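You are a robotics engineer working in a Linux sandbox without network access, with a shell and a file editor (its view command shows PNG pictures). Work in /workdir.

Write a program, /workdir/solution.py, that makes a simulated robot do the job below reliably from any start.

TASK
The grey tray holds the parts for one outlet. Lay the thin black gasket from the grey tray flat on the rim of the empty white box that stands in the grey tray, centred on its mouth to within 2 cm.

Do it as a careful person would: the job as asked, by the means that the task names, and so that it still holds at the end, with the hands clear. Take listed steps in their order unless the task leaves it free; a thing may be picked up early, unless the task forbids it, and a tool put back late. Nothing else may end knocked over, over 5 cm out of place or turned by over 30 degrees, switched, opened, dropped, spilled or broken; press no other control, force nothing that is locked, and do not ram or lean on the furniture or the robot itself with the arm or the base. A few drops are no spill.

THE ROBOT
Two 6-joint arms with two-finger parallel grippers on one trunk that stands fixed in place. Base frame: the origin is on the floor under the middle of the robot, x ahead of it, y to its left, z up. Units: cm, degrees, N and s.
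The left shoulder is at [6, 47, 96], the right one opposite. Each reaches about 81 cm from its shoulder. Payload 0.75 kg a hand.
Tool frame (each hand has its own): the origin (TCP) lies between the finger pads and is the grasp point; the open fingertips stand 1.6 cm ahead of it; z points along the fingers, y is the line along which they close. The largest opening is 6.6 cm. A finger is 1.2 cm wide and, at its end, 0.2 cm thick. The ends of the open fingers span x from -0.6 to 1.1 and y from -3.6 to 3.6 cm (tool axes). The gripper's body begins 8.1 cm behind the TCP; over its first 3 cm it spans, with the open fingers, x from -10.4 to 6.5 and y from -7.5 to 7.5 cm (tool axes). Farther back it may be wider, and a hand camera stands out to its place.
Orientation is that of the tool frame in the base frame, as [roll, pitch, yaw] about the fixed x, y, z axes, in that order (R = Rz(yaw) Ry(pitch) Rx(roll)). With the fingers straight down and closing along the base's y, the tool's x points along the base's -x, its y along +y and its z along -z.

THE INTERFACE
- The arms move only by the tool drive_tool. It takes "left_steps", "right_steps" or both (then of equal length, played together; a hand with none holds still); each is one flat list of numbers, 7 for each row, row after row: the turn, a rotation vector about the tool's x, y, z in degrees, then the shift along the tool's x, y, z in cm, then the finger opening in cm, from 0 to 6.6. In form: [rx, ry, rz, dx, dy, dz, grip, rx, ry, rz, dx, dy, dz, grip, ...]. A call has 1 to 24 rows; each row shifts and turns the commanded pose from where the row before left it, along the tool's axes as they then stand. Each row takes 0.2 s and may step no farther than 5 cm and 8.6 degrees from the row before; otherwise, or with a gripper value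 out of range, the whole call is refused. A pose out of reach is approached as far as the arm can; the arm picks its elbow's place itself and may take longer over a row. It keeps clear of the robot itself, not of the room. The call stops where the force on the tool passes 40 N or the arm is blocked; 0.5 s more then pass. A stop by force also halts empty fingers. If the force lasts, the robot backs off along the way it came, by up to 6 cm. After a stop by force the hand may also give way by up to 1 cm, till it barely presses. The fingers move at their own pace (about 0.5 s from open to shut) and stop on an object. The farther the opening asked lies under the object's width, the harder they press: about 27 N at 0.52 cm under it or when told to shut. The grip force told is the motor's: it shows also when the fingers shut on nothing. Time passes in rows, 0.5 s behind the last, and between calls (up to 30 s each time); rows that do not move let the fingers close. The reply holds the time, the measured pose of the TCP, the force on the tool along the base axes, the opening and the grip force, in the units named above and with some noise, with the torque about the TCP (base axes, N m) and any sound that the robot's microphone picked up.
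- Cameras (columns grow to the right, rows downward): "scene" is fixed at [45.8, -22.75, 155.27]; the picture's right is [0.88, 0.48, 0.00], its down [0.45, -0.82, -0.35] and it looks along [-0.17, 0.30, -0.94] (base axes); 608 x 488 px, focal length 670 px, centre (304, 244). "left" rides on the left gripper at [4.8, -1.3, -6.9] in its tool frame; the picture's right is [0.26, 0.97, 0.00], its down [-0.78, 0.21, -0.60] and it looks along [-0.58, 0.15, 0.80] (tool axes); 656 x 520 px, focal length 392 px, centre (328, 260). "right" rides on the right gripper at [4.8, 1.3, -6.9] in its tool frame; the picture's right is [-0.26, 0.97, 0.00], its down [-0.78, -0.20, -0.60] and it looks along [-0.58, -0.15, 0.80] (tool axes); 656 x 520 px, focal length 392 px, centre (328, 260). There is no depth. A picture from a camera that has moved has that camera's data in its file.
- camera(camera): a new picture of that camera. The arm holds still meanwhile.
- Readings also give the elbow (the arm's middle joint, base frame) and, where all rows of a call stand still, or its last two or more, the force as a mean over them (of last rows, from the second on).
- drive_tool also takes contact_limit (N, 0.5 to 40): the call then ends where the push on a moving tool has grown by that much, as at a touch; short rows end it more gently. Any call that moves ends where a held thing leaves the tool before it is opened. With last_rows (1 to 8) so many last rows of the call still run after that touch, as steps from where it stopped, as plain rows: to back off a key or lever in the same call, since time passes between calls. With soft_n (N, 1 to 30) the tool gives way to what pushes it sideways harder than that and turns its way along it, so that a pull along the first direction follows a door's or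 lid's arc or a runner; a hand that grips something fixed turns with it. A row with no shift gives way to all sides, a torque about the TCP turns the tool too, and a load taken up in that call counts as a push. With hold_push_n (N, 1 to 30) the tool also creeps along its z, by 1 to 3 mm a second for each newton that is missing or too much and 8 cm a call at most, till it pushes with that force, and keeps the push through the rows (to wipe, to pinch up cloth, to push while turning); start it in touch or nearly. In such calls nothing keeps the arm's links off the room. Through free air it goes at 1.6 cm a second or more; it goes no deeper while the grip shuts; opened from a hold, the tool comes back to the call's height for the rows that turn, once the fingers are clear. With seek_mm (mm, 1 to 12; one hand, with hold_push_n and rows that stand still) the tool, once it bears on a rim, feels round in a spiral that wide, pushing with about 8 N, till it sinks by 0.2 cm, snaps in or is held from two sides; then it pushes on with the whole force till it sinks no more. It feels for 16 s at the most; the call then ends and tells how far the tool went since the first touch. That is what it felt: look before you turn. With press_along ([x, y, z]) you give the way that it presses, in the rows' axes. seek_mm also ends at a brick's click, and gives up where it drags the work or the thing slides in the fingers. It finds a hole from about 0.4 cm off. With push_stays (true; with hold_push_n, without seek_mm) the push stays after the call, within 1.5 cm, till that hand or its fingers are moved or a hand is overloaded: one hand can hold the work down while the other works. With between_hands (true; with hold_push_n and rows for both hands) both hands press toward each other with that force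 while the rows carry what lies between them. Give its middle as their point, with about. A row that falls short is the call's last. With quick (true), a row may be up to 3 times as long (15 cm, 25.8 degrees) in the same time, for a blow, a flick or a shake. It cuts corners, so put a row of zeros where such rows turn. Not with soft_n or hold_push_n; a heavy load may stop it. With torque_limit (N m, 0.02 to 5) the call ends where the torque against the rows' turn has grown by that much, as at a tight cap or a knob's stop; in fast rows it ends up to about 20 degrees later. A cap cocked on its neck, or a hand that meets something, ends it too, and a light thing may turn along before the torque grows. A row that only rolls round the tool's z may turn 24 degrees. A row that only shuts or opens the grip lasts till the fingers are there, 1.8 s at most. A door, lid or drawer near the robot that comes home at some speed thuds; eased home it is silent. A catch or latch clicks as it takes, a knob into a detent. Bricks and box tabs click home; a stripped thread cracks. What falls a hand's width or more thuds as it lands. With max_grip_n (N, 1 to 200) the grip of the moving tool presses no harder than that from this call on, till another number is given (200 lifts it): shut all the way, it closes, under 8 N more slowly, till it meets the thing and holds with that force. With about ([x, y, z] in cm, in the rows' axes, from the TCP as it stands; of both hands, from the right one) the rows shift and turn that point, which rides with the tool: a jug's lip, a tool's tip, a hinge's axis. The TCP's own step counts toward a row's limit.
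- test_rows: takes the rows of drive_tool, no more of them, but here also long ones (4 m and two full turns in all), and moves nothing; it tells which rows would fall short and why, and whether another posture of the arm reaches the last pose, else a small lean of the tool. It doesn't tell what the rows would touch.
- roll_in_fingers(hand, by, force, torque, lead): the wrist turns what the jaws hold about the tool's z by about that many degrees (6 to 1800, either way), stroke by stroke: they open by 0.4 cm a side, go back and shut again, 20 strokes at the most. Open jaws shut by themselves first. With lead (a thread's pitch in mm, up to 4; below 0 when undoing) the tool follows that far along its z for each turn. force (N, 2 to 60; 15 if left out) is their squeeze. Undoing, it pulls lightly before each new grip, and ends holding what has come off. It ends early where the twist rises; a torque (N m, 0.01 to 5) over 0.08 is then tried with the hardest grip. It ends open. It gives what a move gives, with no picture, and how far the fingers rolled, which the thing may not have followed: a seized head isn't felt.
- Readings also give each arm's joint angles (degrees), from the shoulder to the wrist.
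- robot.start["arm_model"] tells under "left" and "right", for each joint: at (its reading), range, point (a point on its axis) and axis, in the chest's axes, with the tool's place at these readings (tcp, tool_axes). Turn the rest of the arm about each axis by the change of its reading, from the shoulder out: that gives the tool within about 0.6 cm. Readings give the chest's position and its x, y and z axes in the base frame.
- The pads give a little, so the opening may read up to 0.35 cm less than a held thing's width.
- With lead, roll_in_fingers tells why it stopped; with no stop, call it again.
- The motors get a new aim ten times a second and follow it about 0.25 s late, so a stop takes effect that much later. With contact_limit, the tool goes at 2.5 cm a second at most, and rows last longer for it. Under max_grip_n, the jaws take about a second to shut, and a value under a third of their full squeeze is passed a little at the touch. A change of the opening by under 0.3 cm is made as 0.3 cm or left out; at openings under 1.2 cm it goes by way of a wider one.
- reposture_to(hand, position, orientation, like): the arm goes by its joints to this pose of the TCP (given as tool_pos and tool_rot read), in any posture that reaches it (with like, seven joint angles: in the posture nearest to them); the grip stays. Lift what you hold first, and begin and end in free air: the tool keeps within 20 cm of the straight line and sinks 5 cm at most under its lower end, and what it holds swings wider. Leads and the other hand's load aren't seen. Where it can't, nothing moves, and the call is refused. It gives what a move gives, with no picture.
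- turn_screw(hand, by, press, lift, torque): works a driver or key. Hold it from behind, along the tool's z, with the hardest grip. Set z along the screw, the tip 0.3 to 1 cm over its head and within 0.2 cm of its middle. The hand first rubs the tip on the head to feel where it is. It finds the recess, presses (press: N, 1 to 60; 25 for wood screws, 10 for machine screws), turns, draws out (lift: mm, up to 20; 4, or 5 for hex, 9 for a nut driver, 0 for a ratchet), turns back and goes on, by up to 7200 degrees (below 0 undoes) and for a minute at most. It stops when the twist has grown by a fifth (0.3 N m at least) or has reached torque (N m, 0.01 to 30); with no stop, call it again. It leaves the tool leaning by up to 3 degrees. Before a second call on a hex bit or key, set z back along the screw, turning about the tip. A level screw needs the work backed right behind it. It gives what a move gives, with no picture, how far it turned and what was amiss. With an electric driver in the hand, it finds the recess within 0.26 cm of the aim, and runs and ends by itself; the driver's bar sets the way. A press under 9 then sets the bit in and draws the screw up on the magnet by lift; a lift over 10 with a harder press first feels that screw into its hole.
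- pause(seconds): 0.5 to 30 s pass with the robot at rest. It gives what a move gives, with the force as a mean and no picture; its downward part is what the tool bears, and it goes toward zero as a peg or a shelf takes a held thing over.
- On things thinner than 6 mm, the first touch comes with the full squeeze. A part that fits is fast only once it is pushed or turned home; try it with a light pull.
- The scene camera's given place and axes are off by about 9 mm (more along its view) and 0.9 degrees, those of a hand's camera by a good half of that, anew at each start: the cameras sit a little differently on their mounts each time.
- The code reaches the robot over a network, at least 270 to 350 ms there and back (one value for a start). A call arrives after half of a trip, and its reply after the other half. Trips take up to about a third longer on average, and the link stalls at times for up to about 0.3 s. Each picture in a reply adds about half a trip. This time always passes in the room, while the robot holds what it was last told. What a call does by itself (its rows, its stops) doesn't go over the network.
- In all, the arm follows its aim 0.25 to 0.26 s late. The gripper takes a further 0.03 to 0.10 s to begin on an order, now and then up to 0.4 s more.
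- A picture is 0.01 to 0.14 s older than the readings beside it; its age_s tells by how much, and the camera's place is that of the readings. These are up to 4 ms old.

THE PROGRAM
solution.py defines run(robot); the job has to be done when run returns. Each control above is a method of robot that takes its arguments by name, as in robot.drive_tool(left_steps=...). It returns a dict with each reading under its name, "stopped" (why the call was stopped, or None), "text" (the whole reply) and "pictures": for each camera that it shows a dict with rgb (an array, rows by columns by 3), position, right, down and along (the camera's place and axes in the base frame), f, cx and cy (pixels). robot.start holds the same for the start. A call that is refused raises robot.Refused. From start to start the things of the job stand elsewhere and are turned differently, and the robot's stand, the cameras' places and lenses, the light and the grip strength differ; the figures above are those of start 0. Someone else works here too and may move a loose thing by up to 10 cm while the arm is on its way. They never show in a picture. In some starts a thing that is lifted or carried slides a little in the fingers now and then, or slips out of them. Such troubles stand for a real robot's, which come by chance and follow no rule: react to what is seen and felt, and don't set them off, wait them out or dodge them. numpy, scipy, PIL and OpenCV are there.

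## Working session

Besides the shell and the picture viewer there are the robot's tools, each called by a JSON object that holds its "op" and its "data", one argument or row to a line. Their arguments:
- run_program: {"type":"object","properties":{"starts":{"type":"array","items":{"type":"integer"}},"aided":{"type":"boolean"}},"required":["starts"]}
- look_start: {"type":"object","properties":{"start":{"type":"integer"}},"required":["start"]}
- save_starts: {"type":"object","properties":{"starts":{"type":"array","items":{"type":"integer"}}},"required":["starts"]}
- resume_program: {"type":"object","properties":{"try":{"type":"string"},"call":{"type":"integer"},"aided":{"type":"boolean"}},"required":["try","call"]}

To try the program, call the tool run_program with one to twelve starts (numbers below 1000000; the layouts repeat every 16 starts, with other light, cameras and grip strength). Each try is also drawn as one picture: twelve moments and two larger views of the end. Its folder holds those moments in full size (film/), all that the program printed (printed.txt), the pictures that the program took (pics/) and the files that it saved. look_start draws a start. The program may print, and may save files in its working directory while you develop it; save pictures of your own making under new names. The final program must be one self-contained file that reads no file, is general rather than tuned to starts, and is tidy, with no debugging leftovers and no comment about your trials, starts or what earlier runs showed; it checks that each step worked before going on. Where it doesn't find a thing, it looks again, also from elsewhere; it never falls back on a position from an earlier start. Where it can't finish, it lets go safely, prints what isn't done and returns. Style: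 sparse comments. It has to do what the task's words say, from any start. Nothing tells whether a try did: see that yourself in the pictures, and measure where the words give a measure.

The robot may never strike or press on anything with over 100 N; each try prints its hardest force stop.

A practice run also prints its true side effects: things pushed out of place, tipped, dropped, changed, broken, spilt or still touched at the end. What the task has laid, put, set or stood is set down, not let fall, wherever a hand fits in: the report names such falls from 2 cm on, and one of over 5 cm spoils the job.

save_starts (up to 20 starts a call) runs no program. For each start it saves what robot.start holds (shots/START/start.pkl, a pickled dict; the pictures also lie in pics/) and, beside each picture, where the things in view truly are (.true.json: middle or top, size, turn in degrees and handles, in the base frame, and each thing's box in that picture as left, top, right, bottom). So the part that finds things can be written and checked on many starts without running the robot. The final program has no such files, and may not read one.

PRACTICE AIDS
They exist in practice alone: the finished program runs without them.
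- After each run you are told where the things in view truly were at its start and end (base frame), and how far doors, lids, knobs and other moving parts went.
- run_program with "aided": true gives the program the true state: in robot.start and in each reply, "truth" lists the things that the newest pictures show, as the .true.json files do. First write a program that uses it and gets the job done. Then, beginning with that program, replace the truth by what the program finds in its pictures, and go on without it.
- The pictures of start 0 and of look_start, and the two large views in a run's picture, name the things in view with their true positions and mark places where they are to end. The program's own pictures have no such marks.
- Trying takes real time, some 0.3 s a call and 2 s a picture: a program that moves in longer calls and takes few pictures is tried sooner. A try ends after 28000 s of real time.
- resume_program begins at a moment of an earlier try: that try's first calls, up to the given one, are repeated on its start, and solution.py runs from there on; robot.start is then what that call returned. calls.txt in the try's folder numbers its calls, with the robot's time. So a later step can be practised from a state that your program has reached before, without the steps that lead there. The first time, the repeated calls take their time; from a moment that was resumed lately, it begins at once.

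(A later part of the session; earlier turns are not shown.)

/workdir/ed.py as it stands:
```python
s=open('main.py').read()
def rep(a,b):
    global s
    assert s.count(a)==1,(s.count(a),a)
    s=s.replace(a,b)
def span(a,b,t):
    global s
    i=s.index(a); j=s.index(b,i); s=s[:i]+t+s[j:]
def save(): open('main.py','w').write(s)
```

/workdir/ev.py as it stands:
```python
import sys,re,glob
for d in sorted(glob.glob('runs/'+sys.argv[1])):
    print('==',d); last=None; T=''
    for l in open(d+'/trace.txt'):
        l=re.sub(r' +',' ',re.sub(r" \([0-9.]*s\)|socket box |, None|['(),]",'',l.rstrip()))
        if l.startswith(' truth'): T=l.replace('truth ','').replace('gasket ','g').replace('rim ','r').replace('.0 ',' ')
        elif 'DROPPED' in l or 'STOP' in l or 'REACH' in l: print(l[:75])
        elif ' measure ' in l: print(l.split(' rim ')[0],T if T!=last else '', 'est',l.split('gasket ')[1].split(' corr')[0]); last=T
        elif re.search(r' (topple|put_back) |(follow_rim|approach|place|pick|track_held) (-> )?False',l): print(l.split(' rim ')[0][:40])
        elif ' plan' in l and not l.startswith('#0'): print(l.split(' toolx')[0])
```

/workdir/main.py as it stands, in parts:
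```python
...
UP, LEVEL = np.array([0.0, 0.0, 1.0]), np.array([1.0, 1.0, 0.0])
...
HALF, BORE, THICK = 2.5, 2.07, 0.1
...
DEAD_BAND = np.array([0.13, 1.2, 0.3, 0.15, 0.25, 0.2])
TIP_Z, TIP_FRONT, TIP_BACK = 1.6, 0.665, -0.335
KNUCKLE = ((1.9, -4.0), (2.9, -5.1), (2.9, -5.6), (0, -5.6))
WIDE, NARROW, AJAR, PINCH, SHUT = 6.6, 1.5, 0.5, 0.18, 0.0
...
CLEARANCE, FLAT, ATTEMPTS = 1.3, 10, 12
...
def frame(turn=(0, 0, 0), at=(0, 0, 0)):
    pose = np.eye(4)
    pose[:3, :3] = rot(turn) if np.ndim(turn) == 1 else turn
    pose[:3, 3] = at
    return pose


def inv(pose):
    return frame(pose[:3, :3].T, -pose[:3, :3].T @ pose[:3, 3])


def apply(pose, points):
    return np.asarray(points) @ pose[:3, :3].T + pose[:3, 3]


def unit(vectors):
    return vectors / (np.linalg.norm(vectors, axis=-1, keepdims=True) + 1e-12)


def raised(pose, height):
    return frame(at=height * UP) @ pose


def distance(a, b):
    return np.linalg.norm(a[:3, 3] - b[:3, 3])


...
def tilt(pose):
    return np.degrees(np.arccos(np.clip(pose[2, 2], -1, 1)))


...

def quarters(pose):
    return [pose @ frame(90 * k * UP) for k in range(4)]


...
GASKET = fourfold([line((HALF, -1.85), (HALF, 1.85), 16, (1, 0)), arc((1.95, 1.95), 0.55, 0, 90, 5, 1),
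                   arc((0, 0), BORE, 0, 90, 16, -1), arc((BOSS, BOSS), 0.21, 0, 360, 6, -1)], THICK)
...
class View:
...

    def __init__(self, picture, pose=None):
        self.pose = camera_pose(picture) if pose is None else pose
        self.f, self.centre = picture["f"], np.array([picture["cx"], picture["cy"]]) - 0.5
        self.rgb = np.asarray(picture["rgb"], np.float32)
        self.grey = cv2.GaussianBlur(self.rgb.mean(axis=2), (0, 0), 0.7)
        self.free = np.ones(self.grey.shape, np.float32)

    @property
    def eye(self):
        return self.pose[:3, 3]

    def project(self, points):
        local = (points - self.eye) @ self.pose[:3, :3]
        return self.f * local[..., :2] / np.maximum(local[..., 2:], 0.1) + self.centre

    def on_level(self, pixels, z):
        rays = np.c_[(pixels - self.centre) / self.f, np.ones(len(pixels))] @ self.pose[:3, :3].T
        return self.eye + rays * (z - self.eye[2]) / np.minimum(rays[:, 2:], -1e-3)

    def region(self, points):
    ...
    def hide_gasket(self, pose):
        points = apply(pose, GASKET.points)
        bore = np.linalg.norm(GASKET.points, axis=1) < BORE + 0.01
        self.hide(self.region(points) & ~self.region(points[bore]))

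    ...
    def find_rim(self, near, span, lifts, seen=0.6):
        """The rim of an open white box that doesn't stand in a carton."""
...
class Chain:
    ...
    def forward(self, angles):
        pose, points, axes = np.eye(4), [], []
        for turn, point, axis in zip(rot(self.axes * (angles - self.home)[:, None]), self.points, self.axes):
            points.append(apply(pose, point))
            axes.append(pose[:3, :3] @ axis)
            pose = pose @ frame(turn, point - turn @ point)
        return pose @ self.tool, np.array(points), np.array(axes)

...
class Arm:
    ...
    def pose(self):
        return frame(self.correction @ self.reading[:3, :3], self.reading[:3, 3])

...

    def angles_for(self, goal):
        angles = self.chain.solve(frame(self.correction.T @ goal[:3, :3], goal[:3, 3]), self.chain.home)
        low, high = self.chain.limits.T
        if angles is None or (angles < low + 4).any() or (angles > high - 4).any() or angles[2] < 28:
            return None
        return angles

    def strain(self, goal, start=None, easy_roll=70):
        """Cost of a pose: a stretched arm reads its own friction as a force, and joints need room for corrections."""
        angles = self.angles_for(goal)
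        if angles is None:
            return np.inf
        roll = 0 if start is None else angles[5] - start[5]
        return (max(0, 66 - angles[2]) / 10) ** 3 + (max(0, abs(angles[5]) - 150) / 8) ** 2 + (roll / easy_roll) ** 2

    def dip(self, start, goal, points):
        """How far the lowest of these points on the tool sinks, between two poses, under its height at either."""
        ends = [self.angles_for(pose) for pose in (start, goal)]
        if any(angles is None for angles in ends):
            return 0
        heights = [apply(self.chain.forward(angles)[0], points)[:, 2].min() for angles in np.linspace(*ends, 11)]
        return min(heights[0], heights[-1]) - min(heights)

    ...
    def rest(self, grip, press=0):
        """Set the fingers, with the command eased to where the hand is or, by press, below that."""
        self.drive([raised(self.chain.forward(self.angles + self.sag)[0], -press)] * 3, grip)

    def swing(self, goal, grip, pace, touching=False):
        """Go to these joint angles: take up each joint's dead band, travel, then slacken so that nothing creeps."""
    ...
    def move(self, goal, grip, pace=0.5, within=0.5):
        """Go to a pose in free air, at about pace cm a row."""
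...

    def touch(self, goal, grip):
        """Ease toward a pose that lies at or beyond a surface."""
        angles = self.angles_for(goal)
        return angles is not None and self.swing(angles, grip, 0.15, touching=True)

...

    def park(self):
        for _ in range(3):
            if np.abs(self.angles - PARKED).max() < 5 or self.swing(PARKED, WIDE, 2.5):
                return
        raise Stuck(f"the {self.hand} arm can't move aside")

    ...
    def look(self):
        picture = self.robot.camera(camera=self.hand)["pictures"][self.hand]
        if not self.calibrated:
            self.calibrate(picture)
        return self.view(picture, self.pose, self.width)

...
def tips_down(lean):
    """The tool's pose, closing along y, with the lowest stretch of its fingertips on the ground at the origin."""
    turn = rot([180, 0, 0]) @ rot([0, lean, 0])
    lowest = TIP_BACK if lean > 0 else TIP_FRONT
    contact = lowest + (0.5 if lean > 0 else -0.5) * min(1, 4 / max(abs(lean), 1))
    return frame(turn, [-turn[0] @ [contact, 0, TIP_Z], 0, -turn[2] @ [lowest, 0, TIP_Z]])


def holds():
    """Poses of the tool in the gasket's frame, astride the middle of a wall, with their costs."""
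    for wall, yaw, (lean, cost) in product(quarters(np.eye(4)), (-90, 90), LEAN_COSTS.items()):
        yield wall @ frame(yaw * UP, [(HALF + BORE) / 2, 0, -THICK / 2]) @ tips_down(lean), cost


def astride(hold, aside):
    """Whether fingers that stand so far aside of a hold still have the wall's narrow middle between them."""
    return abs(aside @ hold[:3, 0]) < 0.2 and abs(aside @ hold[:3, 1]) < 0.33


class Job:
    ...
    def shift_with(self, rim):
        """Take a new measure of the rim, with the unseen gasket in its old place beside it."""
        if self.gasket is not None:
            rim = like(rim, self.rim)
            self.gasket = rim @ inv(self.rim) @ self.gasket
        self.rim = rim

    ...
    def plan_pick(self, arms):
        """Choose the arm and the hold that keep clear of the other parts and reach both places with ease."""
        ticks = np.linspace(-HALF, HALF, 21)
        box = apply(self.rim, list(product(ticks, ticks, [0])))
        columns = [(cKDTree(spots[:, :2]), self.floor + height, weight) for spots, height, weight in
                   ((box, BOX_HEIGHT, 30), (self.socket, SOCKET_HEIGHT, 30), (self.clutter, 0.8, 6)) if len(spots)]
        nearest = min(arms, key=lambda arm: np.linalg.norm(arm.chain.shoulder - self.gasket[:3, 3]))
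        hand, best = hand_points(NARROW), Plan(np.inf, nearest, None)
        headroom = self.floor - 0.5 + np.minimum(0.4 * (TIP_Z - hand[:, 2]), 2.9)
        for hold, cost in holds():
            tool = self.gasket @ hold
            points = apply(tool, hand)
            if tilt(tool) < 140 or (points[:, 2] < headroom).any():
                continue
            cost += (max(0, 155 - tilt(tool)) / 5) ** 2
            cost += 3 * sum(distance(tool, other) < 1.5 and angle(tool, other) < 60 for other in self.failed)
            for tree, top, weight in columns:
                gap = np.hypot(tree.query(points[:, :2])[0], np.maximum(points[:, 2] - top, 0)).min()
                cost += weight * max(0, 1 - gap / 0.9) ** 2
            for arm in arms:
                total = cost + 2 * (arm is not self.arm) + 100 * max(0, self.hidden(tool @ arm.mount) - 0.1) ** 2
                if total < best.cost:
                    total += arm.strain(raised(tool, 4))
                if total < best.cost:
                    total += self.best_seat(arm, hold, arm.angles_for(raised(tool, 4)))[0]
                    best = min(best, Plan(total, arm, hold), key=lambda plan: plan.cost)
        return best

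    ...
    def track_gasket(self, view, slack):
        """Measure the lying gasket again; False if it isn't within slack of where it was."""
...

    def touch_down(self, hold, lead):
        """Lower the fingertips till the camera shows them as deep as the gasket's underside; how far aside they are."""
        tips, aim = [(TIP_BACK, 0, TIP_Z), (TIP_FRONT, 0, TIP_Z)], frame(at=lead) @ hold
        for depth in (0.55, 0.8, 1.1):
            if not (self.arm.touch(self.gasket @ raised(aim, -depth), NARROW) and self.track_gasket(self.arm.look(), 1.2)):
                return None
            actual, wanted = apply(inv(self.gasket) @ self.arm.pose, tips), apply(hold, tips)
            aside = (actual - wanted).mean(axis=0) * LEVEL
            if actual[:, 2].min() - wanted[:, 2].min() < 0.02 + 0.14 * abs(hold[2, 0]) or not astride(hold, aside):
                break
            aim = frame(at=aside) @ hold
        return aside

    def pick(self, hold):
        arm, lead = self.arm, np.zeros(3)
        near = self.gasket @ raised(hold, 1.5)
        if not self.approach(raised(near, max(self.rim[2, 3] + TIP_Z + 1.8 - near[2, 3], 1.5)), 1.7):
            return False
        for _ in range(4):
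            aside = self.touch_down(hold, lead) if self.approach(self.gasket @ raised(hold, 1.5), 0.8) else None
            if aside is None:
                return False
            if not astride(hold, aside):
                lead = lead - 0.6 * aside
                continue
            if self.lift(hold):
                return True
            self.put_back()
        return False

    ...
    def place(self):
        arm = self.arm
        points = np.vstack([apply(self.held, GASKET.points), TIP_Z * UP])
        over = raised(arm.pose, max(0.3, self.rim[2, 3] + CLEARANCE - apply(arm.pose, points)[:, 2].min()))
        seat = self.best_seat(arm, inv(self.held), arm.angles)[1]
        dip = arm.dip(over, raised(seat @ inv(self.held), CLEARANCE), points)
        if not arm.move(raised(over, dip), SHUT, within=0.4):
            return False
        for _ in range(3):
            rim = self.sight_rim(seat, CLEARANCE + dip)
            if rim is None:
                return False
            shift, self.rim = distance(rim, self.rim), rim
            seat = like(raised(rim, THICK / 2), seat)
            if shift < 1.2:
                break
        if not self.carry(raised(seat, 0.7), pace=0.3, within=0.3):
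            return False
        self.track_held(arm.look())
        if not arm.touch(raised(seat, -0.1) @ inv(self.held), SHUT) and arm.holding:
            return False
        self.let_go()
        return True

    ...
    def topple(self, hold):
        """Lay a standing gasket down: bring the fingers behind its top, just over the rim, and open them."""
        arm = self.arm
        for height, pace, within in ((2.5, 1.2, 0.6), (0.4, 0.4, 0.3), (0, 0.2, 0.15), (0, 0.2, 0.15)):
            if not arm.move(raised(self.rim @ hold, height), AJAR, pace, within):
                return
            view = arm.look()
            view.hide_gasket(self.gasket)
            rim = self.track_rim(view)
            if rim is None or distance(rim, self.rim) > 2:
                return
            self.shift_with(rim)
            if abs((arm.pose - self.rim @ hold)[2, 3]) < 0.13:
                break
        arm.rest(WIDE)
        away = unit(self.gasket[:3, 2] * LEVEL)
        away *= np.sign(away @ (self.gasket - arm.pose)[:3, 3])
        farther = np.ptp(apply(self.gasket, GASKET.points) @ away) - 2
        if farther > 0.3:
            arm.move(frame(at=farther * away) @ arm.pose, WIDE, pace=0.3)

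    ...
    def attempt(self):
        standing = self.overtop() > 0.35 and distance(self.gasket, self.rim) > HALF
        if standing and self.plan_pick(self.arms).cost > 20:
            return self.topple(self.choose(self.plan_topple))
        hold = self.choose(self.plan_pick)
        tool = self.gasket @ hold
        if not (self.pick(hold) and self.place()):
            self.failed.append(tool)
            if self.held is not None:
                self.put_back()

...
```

View /workdir/pics/m.png

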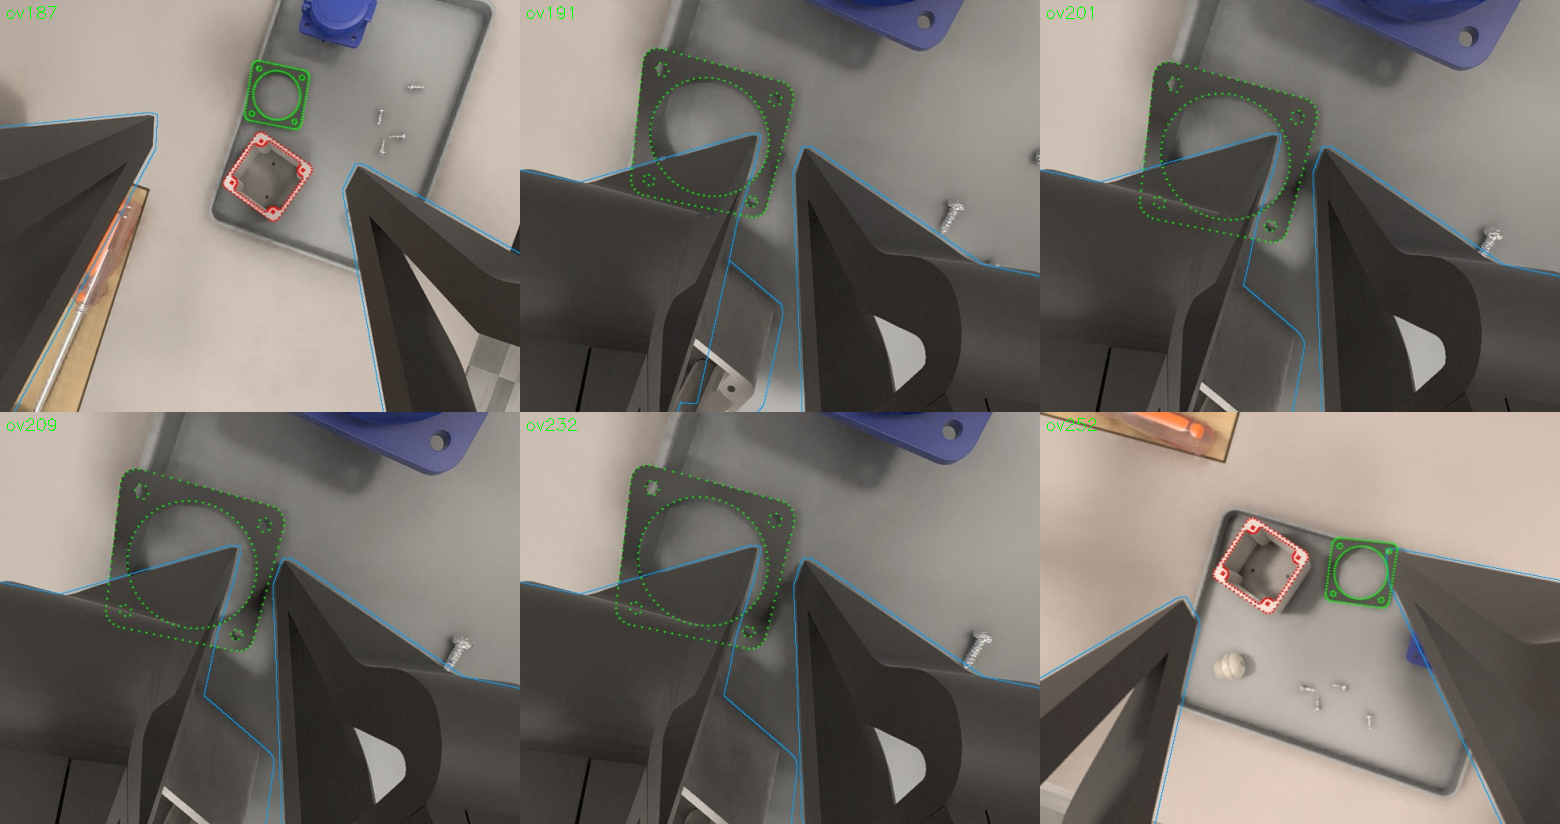

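```bash
cd /workdir && cp main.py main_v4.py && cat > e1.py <<'EOF'
import sys; sys.path.insert(0,'/workdir')
from ed import *
rep('''TIP_Z, TIP_FRONT, TIP_BACK = 1.6''','''GIVE = 0.38  # pressed down on something, the hand slides outward by this share of the depth
TIP_Z, TIP_FRONT, TIP_BACK = 1.6''')
rep('''def quarters(pose):''','''def lowest(pose, points):
    return apply(pose, points)[:, 2].min()


def quarters(pose):''')
rep('''    def angles_for(self, goal):''','''    @property
    def inward(self):
        return unit((self.chain.shoulder - self.reading[:3, 3]) * LEVEL)

    def angles_for(self, goal):''')
rep('''        heights = [apply(self.chain.forward(angles)[0], points)[:, 2].min() for angles in np.linspace(*ends, 11)]''',
'''        heights = [lowest(self.chain.forward(angles)[0], points) for angles in np.linspace(*ends, 11)]''')
span('''    def touch(self, goal, grip):''','''    def park(self):''','''    def touch(self, goal, grip, beyond=0.0):
        """Ease toward a pose that lies on a surface, or so far beyond it."""
        angles = self.angles_for(frame(at=GIVE * max(beyond, 0) * self.inward) @ goal)
        return angles is not None and self.swing(angles, grip, 0.15, touching=True)

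    def rise(self, z, grip):
        """Lift the TCP to this height, drawing it toward the shoulder where the reach asks for that."""
        height = z - self.pose[2, 3]
        if height > 0.3:
            goals = [frame(at=height * (UP + slant * self.inward)) @ self.pose for slant in (0, 0.15, 0.3, 0.6)]
            self.move(min(goals, key=lambda goal: max(self.strain(goal), 3)), grip, pace=0.8, within=1)

''')
rep('''    lowest = TIP_BACK if lean > 0 else TIP_FRONT
    contact = lowest + (0.5 if lean > 0 else -0.5) * min(1, 4 / max(abs(lean), 1))
    return frame(turn, [-turn[0] @ [contact, 0, TIP_Z], 0, -turn[2] @ [lowest, 0, TIP_Z]])''',
'''    edge = TIP_BACK if lean > 0 else TIP_FRONT
    contact = edge + (0.5 if lean > 0 else -0.5) * min(1, 4 / max(abs(lean), 1))
    return frame(turn, [-turn[0] @ [contact, 0, TIP_Z], 0, -turn[2] @ [edge, 0, TIP_Z]])''')
rep('''            cost += (max(0, 155 - tilt(tool)) / 5) ** 2
            cost += 3 * sum(''','''            cost += (max(0, 155 - tilt(tool)) / 5) ** 2 + 250 * max(0, ground - points[:, 2].min())
            cost += 7 * sum(''')
rep('''        for hold, cost in holds():
            tool = self.gasket @ hold''','''        ground = lowest(self.gasket, GASKET.points) - THICK
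        for hold, cost in holds():
            tool = self.gasket @ hold''')
span('''    def touch_down(self, hold, lead):''','''    def pick(self, hold):''','''    def touch_down(self, hold, aside):
        """Lower the fingertips till the camera shows them as deep as the gasket's underside; how far aside they are."""
        arm, tips, short = self.arm, [(TIP_BACK, 0, TIP_Z), (TIP_FRONT, 0, TIP_Z)], np.inf
        if not arm.touch(self.gasket @ frame(at=aside) @ hold, NARROW):
            return None
        for depth in (0.55, 0.8, 1.1):
            goal = self.gasket @ frame(at=aside - depth * UP) @ hold
            beyond = lowest(self.gasket, GASKET.points) - lowest(goal, tips)
            if not (arm.touch(goal, NARROW, beyond) and self.track_gasket(arm.look(), 1.2)):
                return None
            actual, before = inv(self.gasket) @ arm.pose, short
            aside = (apply(actual, tips) - apply(hold, tips)).mean(axis=0) * LEVEL
            short = lowest(actual, tips) - lowest(hold, tips)
            if not (0.02 + 0.14 * abs(hold[2, 0]) < short < before - 0.03 and astride(hold, aside)):
                break
        return aside

''')
rep('''self.rim[2, 3] + CLEARANCE - apply(arm.pose, points)[:, 2].min()))''','''self.rim[2, 3] + CLEARANCE - lowest(arm.pose, points)))''')
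span('''        for height, pace, within in ((2.5, 1.2, 0.6), (0.4''','''        arm.rest(WIDE)''','''        if not arm.move(raised(self.rim @ hold, 2.8), WIDE, pace=1.2, within=0.6):
            return
        view = arm.look()
        view.hide_gasket(self.gasket)
        rim = view.find_rim(self.rim[:3, 3], 6, (-1.2, -0.6, 0, 0.6, 1.2), seen=0.4)
        if rim is None or distance(rim, self.rim) > 2.5:
            return
        self.shift_with(rim)
        for height, pace, within in ((1.8, 0.5, 0.4), (0.4, 0.4, 0.3), (0, 0.2, 0.15)):
            if not arm.move(raised(self.rim @ hold, height), AJAR, pace, within):
                return
''')
rep('''        if standing and self.plan_pick(self.arms).cost > 20:''','''        if standing and self.plan_pick(self.arms).cost > np.interp(tilt(self.gasket), (60, 68), (50, 20)):''')
save()
EOF
python e1.py && cat main.py devtail.py > solution.py && python -c "import solution"
```

```text
(no output)
```

{"op": "run_program", "data": {
  "starts": [1,4,10,11,13,26],
  "aided": true
}}

```text
start 1: the program ran to its end; ended at 67 s after 26 calls; force stops 0; side effects: none; picture: runs/021_start1/film.png
truly, at the start (base frame, cm): gasket middle [42.7, -10.6, 78.4], turned -96.0 degrees; socket box rim top [41.5, -3.0, 82.5], turned -159.0 degrees; cable gland middle [35.1, -2.8, 79.2], turned 125.0 degrees; socket box middle [41.5, -3.0, 80.4], turned -159.0 degrees; socket lid middle [42.4, -17.8, 81.8], turned to -0.0 degrees (shut 0.0, open 115.0); lidded socket middle [42.6, -17.8, 80.1], turned -90.0 degrees; screw middle [35.5, -9.3, 78.5], turned 158.0 degrees; screw middle [36.5, -11.6, 78.5], turned -2.0 degrees; screw middle [34.5, -10.5, 78.5], turned -87.0 degrees; grey parts tray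 middle [39.0, -10.6, 78.7], turned -90.0 degrees; cross-head screwdriver middle [57.0, 13.4, 79.2], turned -96.0 degrees; gasket carton front flap middle [67.8, 7.3, 85.8], turned to 8.0 degrees (shut -90.0, open 8.0); socket lid middle [60.1, 26.2, 80.5], turned to -0.0 degrees (shut 0.0, open 115.0); socket with one screw standing middle [60.0, 29.5, 80.5], turned -100.0 degrees; gland carton front flap middle [68.2, 22.6, 85.7], turned to 11.0 degrees (shut -90.0, open 11.0); gasket carton right flap middle [71.5, 0.1, 85.5], turned to 0.0 degrees (shut -90.0, open 0.0)
truly, at the end (base frame, cm): gasket middle [41.5, -3.0, 82.6], turned -69.0 degrees; socket box rim top [41.5, -2.9, 82.5], turned -159.0 degrees; socket box middle [41.5, -2.9, 80.4], turned -159.0 degrees; cable gland middle [35.1, -2.7, 79.2], turned 125.0 degrees; screw middle [35.5, -9.3, 78.5], turned 164.0 degrees; grey parts tray middle [38.9, -10.6, 78.7], turned -90.0 degrees; screw middle [36.5, -11.5, 78.5], turned -20.0 degrees; socket lid middle [42.4, -17.8, 81.8], turned to -0.0 degrees (shut 0.0, open 115.0); screw middle [34.5, -10.5, 78.5], turned -91.0 degrees; lidded socket middle [42.6, -17.8, 80.1], turned -90.0 degrees; screw middle [34.3, -14.9, 78.5], turned 90.0 degrees; cross-head screwdriver middle [57.0, 13.4, 79.2], turned -96.0 degrees; gasket carton front flap middle [67.8, 7.3, 85.8], turned to 8.0 degrees (shut -90.0, open 8.0); socket with one screw standing middle [60.0, 29.5, 80.5], turned -100.0 degrees; socket lid middle [60.1, 26.2, 80.5], turned to -0.0 degrees (shut 0.0, open 115.0); screw carton front flap middle [68.5, 40.3, 85.8], turned to 5.0 degrees (shut -90.0, open 5.0)
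truly, parts that move: socket lid turns from 0 (shut) to 115 (open) degrees: -0 at the start, -0 to -0 on the way, -0 at the end; gasket carton front flap turns from -90 (shut) to 8 (open) degrees: 8 at the start, 8 to 8 on the way, 8 at the end; socket lid turns from 0 (shut) to 115 (open) degrees: -0 at the start, -0 to -0 on the way, -0 at the end; gland carton front flap turns from -90 (shut) to 11 (open) degrees: 11 at the start, 11 to 11 on the way, 11 at the end; gasket carton right flap turns from -90 (shut) to 0 (open) degrees: 0 at the start, 0 to 0 on the way, 0 at the end; screw carton front flap turns from -90 (shut) to 5 (open) degrees: 5 at the start, 5 to 5 on the way, 5 at the end; screw carton right flap turns from -90 (shut) to 13 (open) degrees: 13 at the start, 13 to 13 on the way, 13 at the end; gland carton left flap turns from -90 (shut) to 0 (open) degrees: -1 at the start, -1 to -1 on the way, -1 at the end
Done: the gasket lies flat on the rim of the box.

start 4: the program ran to its end; ended at 67 s after 27 calls; force stops 0; side effects: none; picture: runs/021_start4/film.png
truly, at the start (base frame, cm): gasket middle [47.7, -10.6, 78.4], turned -96.0 degrees; socket box rim top [46.2, -3.4, 82.5], turned 22.0 degrees; socket lid middle [47.4, -17.8, 81.8], turned to -0.0 degrees (shut 0.0, open 115.0); screw middle [39.3, -14.9, 78.5], turned 88.0 degrees; lidded socket middle [47.6, -17.8, 80.1], turned -90.0 degrees; screw middle [41.5, -11.6, 78.5], turned -2.0 degrees; screw middle [39.5, -10.5, 78.5], turned -87.0 degrees; screw middle [40.5, -9.3, 78.5], turned 158.0 degrees; grey parts tray middle [44.0, -10.6, 78.7], turned -90.0 degrees; cable gland middle [40.1, -2.8, 79.2], turned 125.0 degrees; socket box middle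 [46.2, -3.4, 80.4], turned 22.0 degrees; cross-head screwdriver middle [62.0, 13.4, 79.2], turned -96.0 degrees; socket lid middle [65.1, 26.2, 80.5], turned to -0.0 degrees (shut 0.0, open 115.0); gasket middle [65.0, 27.4, 80.5], turned -99.0 degrees; lidded socket middle [64.9, 27.9, 80.5], turned -105.0 degrees; socket with one screw standing middle [65.0, 29.5, 80.5], turned -100.0 degrees
truly, at the end (base frame, cm): gasket middle [46.2, -3.4, 82.6], turned -68.0 degrees; socket box rim top [46.3, -3.3, 82.5], turned 22.0 degrees; socket box middle [46.3, -3.3, 80.4], turned 22.0 degrees; cable gland middle [40.2, -2.7, 79.2], turned 125.0 degrees; screw middle [40.5, -9.2, 78.5], turned 159.0 degrees; grey parts tray middle [44.1, -10.5, 78.7], turned -90.0 degrees; screw middle [41.5, -11.5, 78.5], turned -3.0 degrees; socket lid middle [47.4, -17.7, 81.8], turned to -0.0 degrees (shut 0.0, open 115.0); screw middle [39.6, -10.4, 78.5], turned -88.0 degrees; lidded socket middle [47.6, -17.7, 80.1], turned -90.0 degrees; screw middle [39.3, -14.8, 78.5], turned 88.0 degrees; cross-head screwdriver middle [62.0, 13.4, 79.2], turned -96.0 degrees; gasket carton front flap middle [72.8, 7.3, 85.8], turned to 8.0 degrees (shut -90.0, open 8.0); gasket carton right flap middle [76.5, 0.1, 85.5], turned to 0.0 degrees (shut -90.0, open 0.0); socket with one screw standing middle [65.0, 29.5, 80.5], turned -100.0 degrees; lidded socket middle [64.9, 27.9, 80.5], turned -105.0 degrees
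truly, parts that move: socket lid turns from 0 (shut) to 115 (open) degrees: -0 at the start, -0 to -0 on the way, -0 at the end; socket lid turns from 0 (shut) to 115 (open) degrees: -0 at the start, -0 to -0 on the way, -0 at the end; screw carton front flap turns from -90 (shut) to 5 (open) degrees: 5 at the start, 5 to 5 on the way, 5 at the end; socket lid turns from 0 (shut) to 115 (open) degrees: -0 at the start, -0 to -0 on the way, -0 at the end; gasket carton front flap turns from -90 (shut) to 8 (open) degrees: 8 at the start, 8 to 8 on the way, 8 at the end; gasket carton right flap turns from -90 (shut) to 0 (open) degrees: 0 at the start, 0 to 0 on the way, 0 at the end; socket lid turns from 0 (shut) to 115 (open) degrees: -0 at the start, -0 to -0 on the way, -0 at the end
Done: the gasket lies flat on the rim of the box.

start 10: the program ran to its end; ended at 63 s after 25 calls; force stops 0; side effects: none; picture: runs/021_start10/film.png
truly, at the start (base frame, cm): gasket middle [47.7, -0.6, 78.4], turned -96.0 degrees; socket box rim top [48.5, 5.4, 82.5], turned 168.0 degrees; socket lid middle [47.4, -7.8, 81.8], turned to -0.0 degrees (shut 0.0, open 115.0); screw middle [39.3, -4.9, 78.5], turned 88.0 degrees; lidded socket middle [47.6, -7.8, 80.1], turned -90.0 degrees; screw middle [39.5, -0.5, 78.5], turned -87.0 degrees; screw middle [41.5, -1.6, 78.5], turned -2.0 degrees; screw middle [40.5, 0.7, 78.5], turned 158.0 degrees; cable gland middle [40.1, 7.2, 79.2], turned 125.0 degrees; grey parts tray middle [44.0, -0.6, 78.7], turned -90.0 degrees; socket box middle [48.5, 5.4, 80.4], turned 168.0 degrees; cross-head screwdriver middle [62.0, 23.4, 79.2], turned -96.0 degrees
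truly, at the end (base frame, cm): gasket middle [48.6, 5.5, 82.6], turned -102.0 degrees; socket box rim top [48.5, 5.4, 82.5], turned 168.0 degrees; socket box middle [48.5, 5.4, 80.4], turned 168.0 degrees; socket lid middle [47.4, -7.8, 81.8], turned to -0.0 degrees (shut 0.0, open 115.0); grey parts tray middle [44.0, -0.6, 78.7], turned -90.0 degrees; lidded socket middle [47.6, -7.8, 80.1], turned -90.0 degrees; screw middle [40.5, 0.7, 78.5], turned 164.0 degrees; screw middle [41.5, -1.6, 78.5], turned -12.0 degrees; cable gland middle [40.1, 7.2, 79.2], turned 125.0 degrees; screw middle [39.5, -0.5, 78.5], turned -93.0 degrees; screw middle [39.3, -4.9, 78.5], turned 91.0 degrees; cross-head screwdriver middle [62.0, 23.4, 79.2], turned -96.0 degrees; gasket carton front flap middle [72.8, 17.3, 85.8], turned to 8.0 degrees (shut -90.0, open 8.0); gasket carton right flap middle [76.5, 10.1, 85.5], turned to 0.0 degrees (shut -90.0, open 0.0); lidded socket middle [64.9, 37.9, 80.5], turned -105.0 degrees; gasket middle [64.9, 37.4, 80.5], turned -99.0 degrees
truly, parts that move: socket lid turns from 0 (shut) to 115 (open) degrees: -0 at the start, -0 to -0 on the way, -0 at the end; socket lid turns from 0 (shut) to 115 (open) degrees: -0 at the start, -0 to -0 on the way, -0 at the end; socket lid turns from 0 (shut) to 115 (open) degrees: -0 at the start, -0 to -0 on the way, -0 at the end; gland carton front flap turns from -90 (shut) to 11 (open) degrees: 11 at the start, 11 to 11 on the way, 11 at the end; gasket carton front flap turns from -90 (shut) to 8 (open) degrees: 8 at the start, 8 to 8 on the way, 8 at the end; gasket carton right flap turns from -90 (shut) to 0 (open) degrees: 0 at the start, 0 to 0 on the way, 0 at the end
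Done: the gasket lies flat on the rim of the box.

start 11: the program ran to its end; ended at 61 s after 25 calls; force stops 0; side effects: none; picture: runs/021_start11/film.png
truly, at the start (base frame, cm): gasket middle [47.7, -0.6, 78.4], turned -96.0 degrees; socket box rim top [48.4, 5.5, 82.5], turned -107.0 degrees; socket lid middle [47.4, -7.8, 81.8], turned to -0.0 degrees (shut 0.0, open 115.0); screw middle [39.3, -4.9, 78.5], turned 88.0 degrees; cable gland middle [40.1, 7.2, 79.2], turned 125.0 degrees; lidded socket middle [47.6, -7.8, 80.1], turned -90.0 degrees; screw middle [39.5, -0.5, 78.5], turned -87.0 degrees; screw middle [41.5, -1.6, 78.5], turned -2.0 degrees; screw middle [40.5, 0.7, 78.5], turned 158.0 degrees; socket box middle [48.4, 5.5, 80.4], turned -107.0 degrees; grey parts tray middle [44.0, -0.6, 78.7], turned -90.0 degrees; cross-head screwdriver middle [62.0, 23.4, 79.2], turned -96.0 degrees; socket lid middle [65.1, 36.2, 80.5], turned to -0.0 degrees (shut 0.0, open 115.0); gasket middle [65.0, 37.4, 80.5], turned -99.0 degrees; lidded socket middle [64.9, 37.9, 80.5], turned -105.0 degrees; gasket carton front flap middle [72.8, 17.3, 85.8], turned to 8.0 degrees (shut -90.0, open 8.0)
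truly, at the end (base frame, cm): gasket middle [48.5, 5.7, 82.6], turned -107.0 degrees; socket box rim top [48.4, 5.6, 82.5], turned -107.0 degrees; socket box middle [48.4, 5.6, 80.4], turned -107.0 degrees; socket lid middle [47.4, -7.7, 81.8], turned to -0.0 degrees (shut 0.0, open 115.0); grey parts tray middle [44.0, -0.5, 78.7], turned -90.0 degrees; screw middle [40.5, 0.7, 78.5], turned 157.0 degrees; screw middle [41.5, -1.5, 78.5], turned -1.0 degrees; cable gland middle [40.2, 7.3, 79.2], turned 125.0 degrees; lidded socket middle [47.6, -7.7, 80.1], turned -90.0 degrees; screw middle [39.5, -0.5, 78.5], turned -87.0 degrees; screw middle [39.3, -4.9, 78.5], turned 88.0 degrees; cross-head screwdriver middle [62.0, 23.4, 79.2], turned -96.0 degrees; gasket carton front flap middle [72.8, 17.3, 85.8], turned to 8.0 degrees (shut -90.0, open 8.0); lidded socket middle [64.9, 37.9, 80.5], turned -105.0 degrees; gasket middle [65.0, 37.4, 80.5], turned -99.0 degrees; socket lid middle [65.1, 36.2, 80.5], turned to -0.0 degrees (shut 0.0, open 115.0)
truly, parts that move: socket lid turns from 0 (shut) to 115 (open) degrees: -0 at the start, -0 to -0 on the way, -0 at the end; socket lid turns from 0 (shut) to 115 (open) degrees: -0 at the start, -0 to -0 on the way, -0 at the end; gasket carton front flap turns from -90 (shut) to 8 (open) degrees: 8 at the start, 8 to 8 on the way, 8 at the end; gland carton front flap turns from -90 (shut) to 11 (open) degrees: 11 at the start, 11 to 11 on the way, 11 at the end; gasket carton right flap turns from -90 (shut) to 0 (open) degrees: 0 at the start, 0 to 0 on the way, 0 at the end; socket lid turns from 0 (shut) to 115 (open) degrees: -0 at the start, -0 to -0 on the way, -0 at the end; socket lid turns from 0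 (shut) to 115 (open) degrees: -0 at the start, -0 to -0 on the way, -0 at the end
Done: the gasket lies flat on the rim of the box.

start 13: the program ran to its end; ended at 90 s after 31 calls; force stops 0; side effects: none; picture: runs/021_start13/film.png
truly, at the start (base frame, cm): gasket middle [42.7, 9.4, 78.4], turned -96.0 degrees; socket box rim top [40.8, 18.5, 82.5], turned -89.0 degrees; socket lid middle [42.4, 2.2, 81.8], turned to -0.0 degrees (shut 0.0, open 115.0); lidded socket middle [42.6, 2.2, 80.1], turned -90.0 degrees; screw middle [34.3, 5.1, 78.5], turned 88.0 degrees; screw middle [36.5, 8.4, 78.5], turned -2.0 degrees; screw middle [34.5, 9.5, 78.5], turned -87.0 degrees; grey parts tray middle [39.0, 9.4, 78.7], turned -90.0 degrees; screw middle [35.5, 10.7, 78.5], turned 158.0 degrees; socket box middle [40.8, 18.5, 80.4], turned -89.0 degrees; cable gland middle [35.1, 17.2, 79.2], turned 125.0 degrees; cross-head screwdriver middle [57.0, 33.4, 79.2], turned -96.0 degrees; gasket carton front flap middle [67.8, 27.3, 85.8], turned to 8.0 degrees (shut -90.0, open 8.0); socket lid middle [60.1, 46.2, 80.5], turned to -0.0 degrees (shut 0.0, open 115.0); gasket middle [60.0, 47.4, 80.5], turned -99.0 degrees; lidded socket middle [59.9, 47.9, 80.5], turned -105.0 degrees
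truly, at the end (base frame, cm): gasket middle [41.1, 18.4, 82.6], turned -89.0 degrees; socket box rim top [41.1, 18.4, 82.5], turned -89.0 degrees; socket box middle [41.1, 18.4, 80.4], turned -89.0 degrees; cable gland middle [35.5, 17.1, 79.2], turned 125.0 degrees; screw middle [35.6, 10.6, 78.5], turned 12.0 degrees; grey parts tray middle [39.4, 9.3, 78.7], turned -90.0 degrees; screw middle [34.8, 9.5, 78.5], turned -78.0 degrees; screw middle [36.6, 8.3, 78.5], turned 9.0 degrees; socket lid middle [42.7, 2.1, 81.8], turned to -0.0 degrees (shut 0.0, open 115.0); lidded socket middle [42.9, 2.1, 80.1], turned -90.0 degrees; screw middle [34.6, 5.1, 78.5], turned 7.0 degrees; cross-head screwdriver middle [57.0, 33.4, 79.2], turned -96.0 degrees; parts scale tare button middle [53.9, -42.0, 79.9], slid to -0.0 (shut 0.0, open 0.2); gasket carton front flap middle [67.8, 27.3, 85.8], turned to 8.0 degrees (shut -90.0, open 8.0); parts scale middle [62.5, -36.5, 78.9], turned -90.0 degrees; gasket carton right flap middle [71.5, 20.1, 85.5], turned to 0.0 degrees (shut -90.0, open 0.0)
truly, parts that move: socket lid turns from 0 (shut) to 115 (open) degrees: -0 at the start, -0 to -0 on the way, -0 at the end; gasket carton front flap turns from -90 (shut) to 8 (open) degrees: 8 at the start, 8 to 8 on the way, 8 at the end; socket lid turns from 0 (shut) to 115 (open) degrees: -0 at the start, -0 to -0 on the way, -0 at the end; socket lid turns from 0 (shut) to 115 (open) degrees: -0 at the start, -0 to -0 on the way, -0 at the end; gasket carton right flap turns from -90 (shut) to 0 (open) degrees: 0 at the start, 0 to 0 on the way, 0 at the end; parts scale tare button slides from 0 (shut) to 2 (open) mm: -0 at the start, -0 to -0 on the way, -0 at the end
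Done: the gasket lies flat on the rim of the box.

start 26: the program ran to its end; ended at 63 s after 26 calls; force stops 0; side effects: none; picture: runs/021_start26/film.png
truly, at the start (base frame, cm): gasket middle [47.7, -0.6, 78.4], turned -96.0 degrees; socket box rim top [48.5, 5.4, 82.5], turned 168.0 degrees; socket lid middle [47.4, -7.8, 81.8], turned to -0.0 degrees (shut 0.0, open 115.0); lidded socket middle [47.6, -7.8, 80.1], turned -90.0 degrees; screw middle [39.3, -4.9, 78.5], turned 88.0 degrees; screw middle [41.5, -1.6, 78.5], turned -2.0 degrees; grey parts tray middle [44.0, -0.6, 78.7], turned -90.0 degrees; screw middle [40.5, 0.7, 78.5], turned 158.0 degrees; cable gland middle [40.1, 7.2, 79.2], turned 125.0 degrees; socket box middle [48.5, 5.4, 80.4], turned 168.0 degrees; cross-head screwdriver middle [62.0, 23.4, 79.2], turned -96.0 degrees; socket lid middle [65.1, 36.2, 80.5], turned to -0.0 degrees (shut 0.0, open 115.0); gasket middle [65.0, 37.4, 80.5], turned -99.0 degrees; lidded socket middle [64.9, 37.9, 80.5], turned -105.0 degrees; socket with one screw standing middle [65.0, 39.5, 80.5], turned -100.0 degrees; gasket carton front flap middle [72.8, 17.3, 85.8], turned to 8.0 degrees (shut -90.0, open 8.0)
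truly, at the end (base frame, cm): gasket middle [48.9, 5.6, 82.6], turned -102.0 degrees; socket box rim top [48.8, 5.5, 82.5], turned 168.0 degrees; socket box middle [48.8, 5.5, 80.4], turned 168.0 degrees; socket lid middle [47.7, -7.7, 81.8], turned to -0.0 degrees (shut 0.0, open 115.0); grey parts tray middle [44.3, -0.5, 78.7], turned -90.0 degrees; cable gland middle [40.4, 7.4, 79.2], turned 124.0 degrees; lidded socket middle [47.9, -7.7, 80.1], turned -90.0 degrees; screw middle [40.6, 0.8, 78.5], turned 23.0 degrees; screw middle [41.6, -1.5, 78.5], turned 7.0 degrees; screw middle [39.8, -0.4, 78.5], turned -79.0 degrees; screw middle [39.6, -4.8, 78.5], turned 68.0 degrees; cross-head screwdriver middle [62.0, 23.4, 79.2], turned -96.0 degrees; gasket carton front flap middle [72.8, 17.3, 85.8], turned to 8.0 degrees (shut -90.0, open 8.0); gasket carton right flap middle [76.5, 10.1, 85.5], turned to 0.0 degrees (shut -90.0, open 0.0); lidded socket middle [64.9, 37.9, 80.5], turned -105.0 degrees; gasket middle [65.0, 37.4, 80.5], turned -99.0 degrees
truly, parts that move: socket lid turns from 0 (shut) to 115 (open) degrees: -0 at the start, -0 to -0 on the way, -0 at the end; socket lid turns from 0 (shut) to 115 (open) degrees: -0 at the start, -0 to -0 on the way, -0 at the end; gasket carton front flap turns from -90 (shut) to 8 (open) degrees: 8 at the start, 8 to 8 on the way, 8 at the end; gland carton front flap turns from -90 (shut) to 11 (open) degrees: 11 at the start, 11 to 11 on the way, 11 at the end; socket lid turns from 0 (shut) to 115 (open) degrees: -0 at the start, -0 to -0 on the way, -0 at the end; gasket carton right flap turns from -90 (shut) to 0 (open) degrees: 0 at the start, 0 to 0 on the way, 0 at the end; socket lid turns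 from 0 (shut) to 115 (open) degrees: -0 at the start, -0 to -0 on the way, -0 at the end; socket lid turns from 0 (shut) to 115 (open) degrees: -0 at the start, -0 to -0 on the way, -0 at the end
Done: the gasket lies flat on the rim of the box.
```

```bash
cd /workdir && python ev.py '021_start13' && (cat main.py devtail.py; echo "_MODE='drop'; _DROPS=3") > solution.py
```

```text
== runs/021_start13
#4 measure -> True  [g[42.7 9.4 78.4] -96 0 r[40.8 18.5 82.5] -89.0] est [42.95 9.89 78.51]y84.6t0.2
#4 plan_pick left cost 0.0 lean 0
#31 measure -> True  [g[41.1 18.4 82.6] -89 0 r[41.1 18.4 82.5] -89.0] est [41.34 18.64 82.82]y1.2t0.7
```

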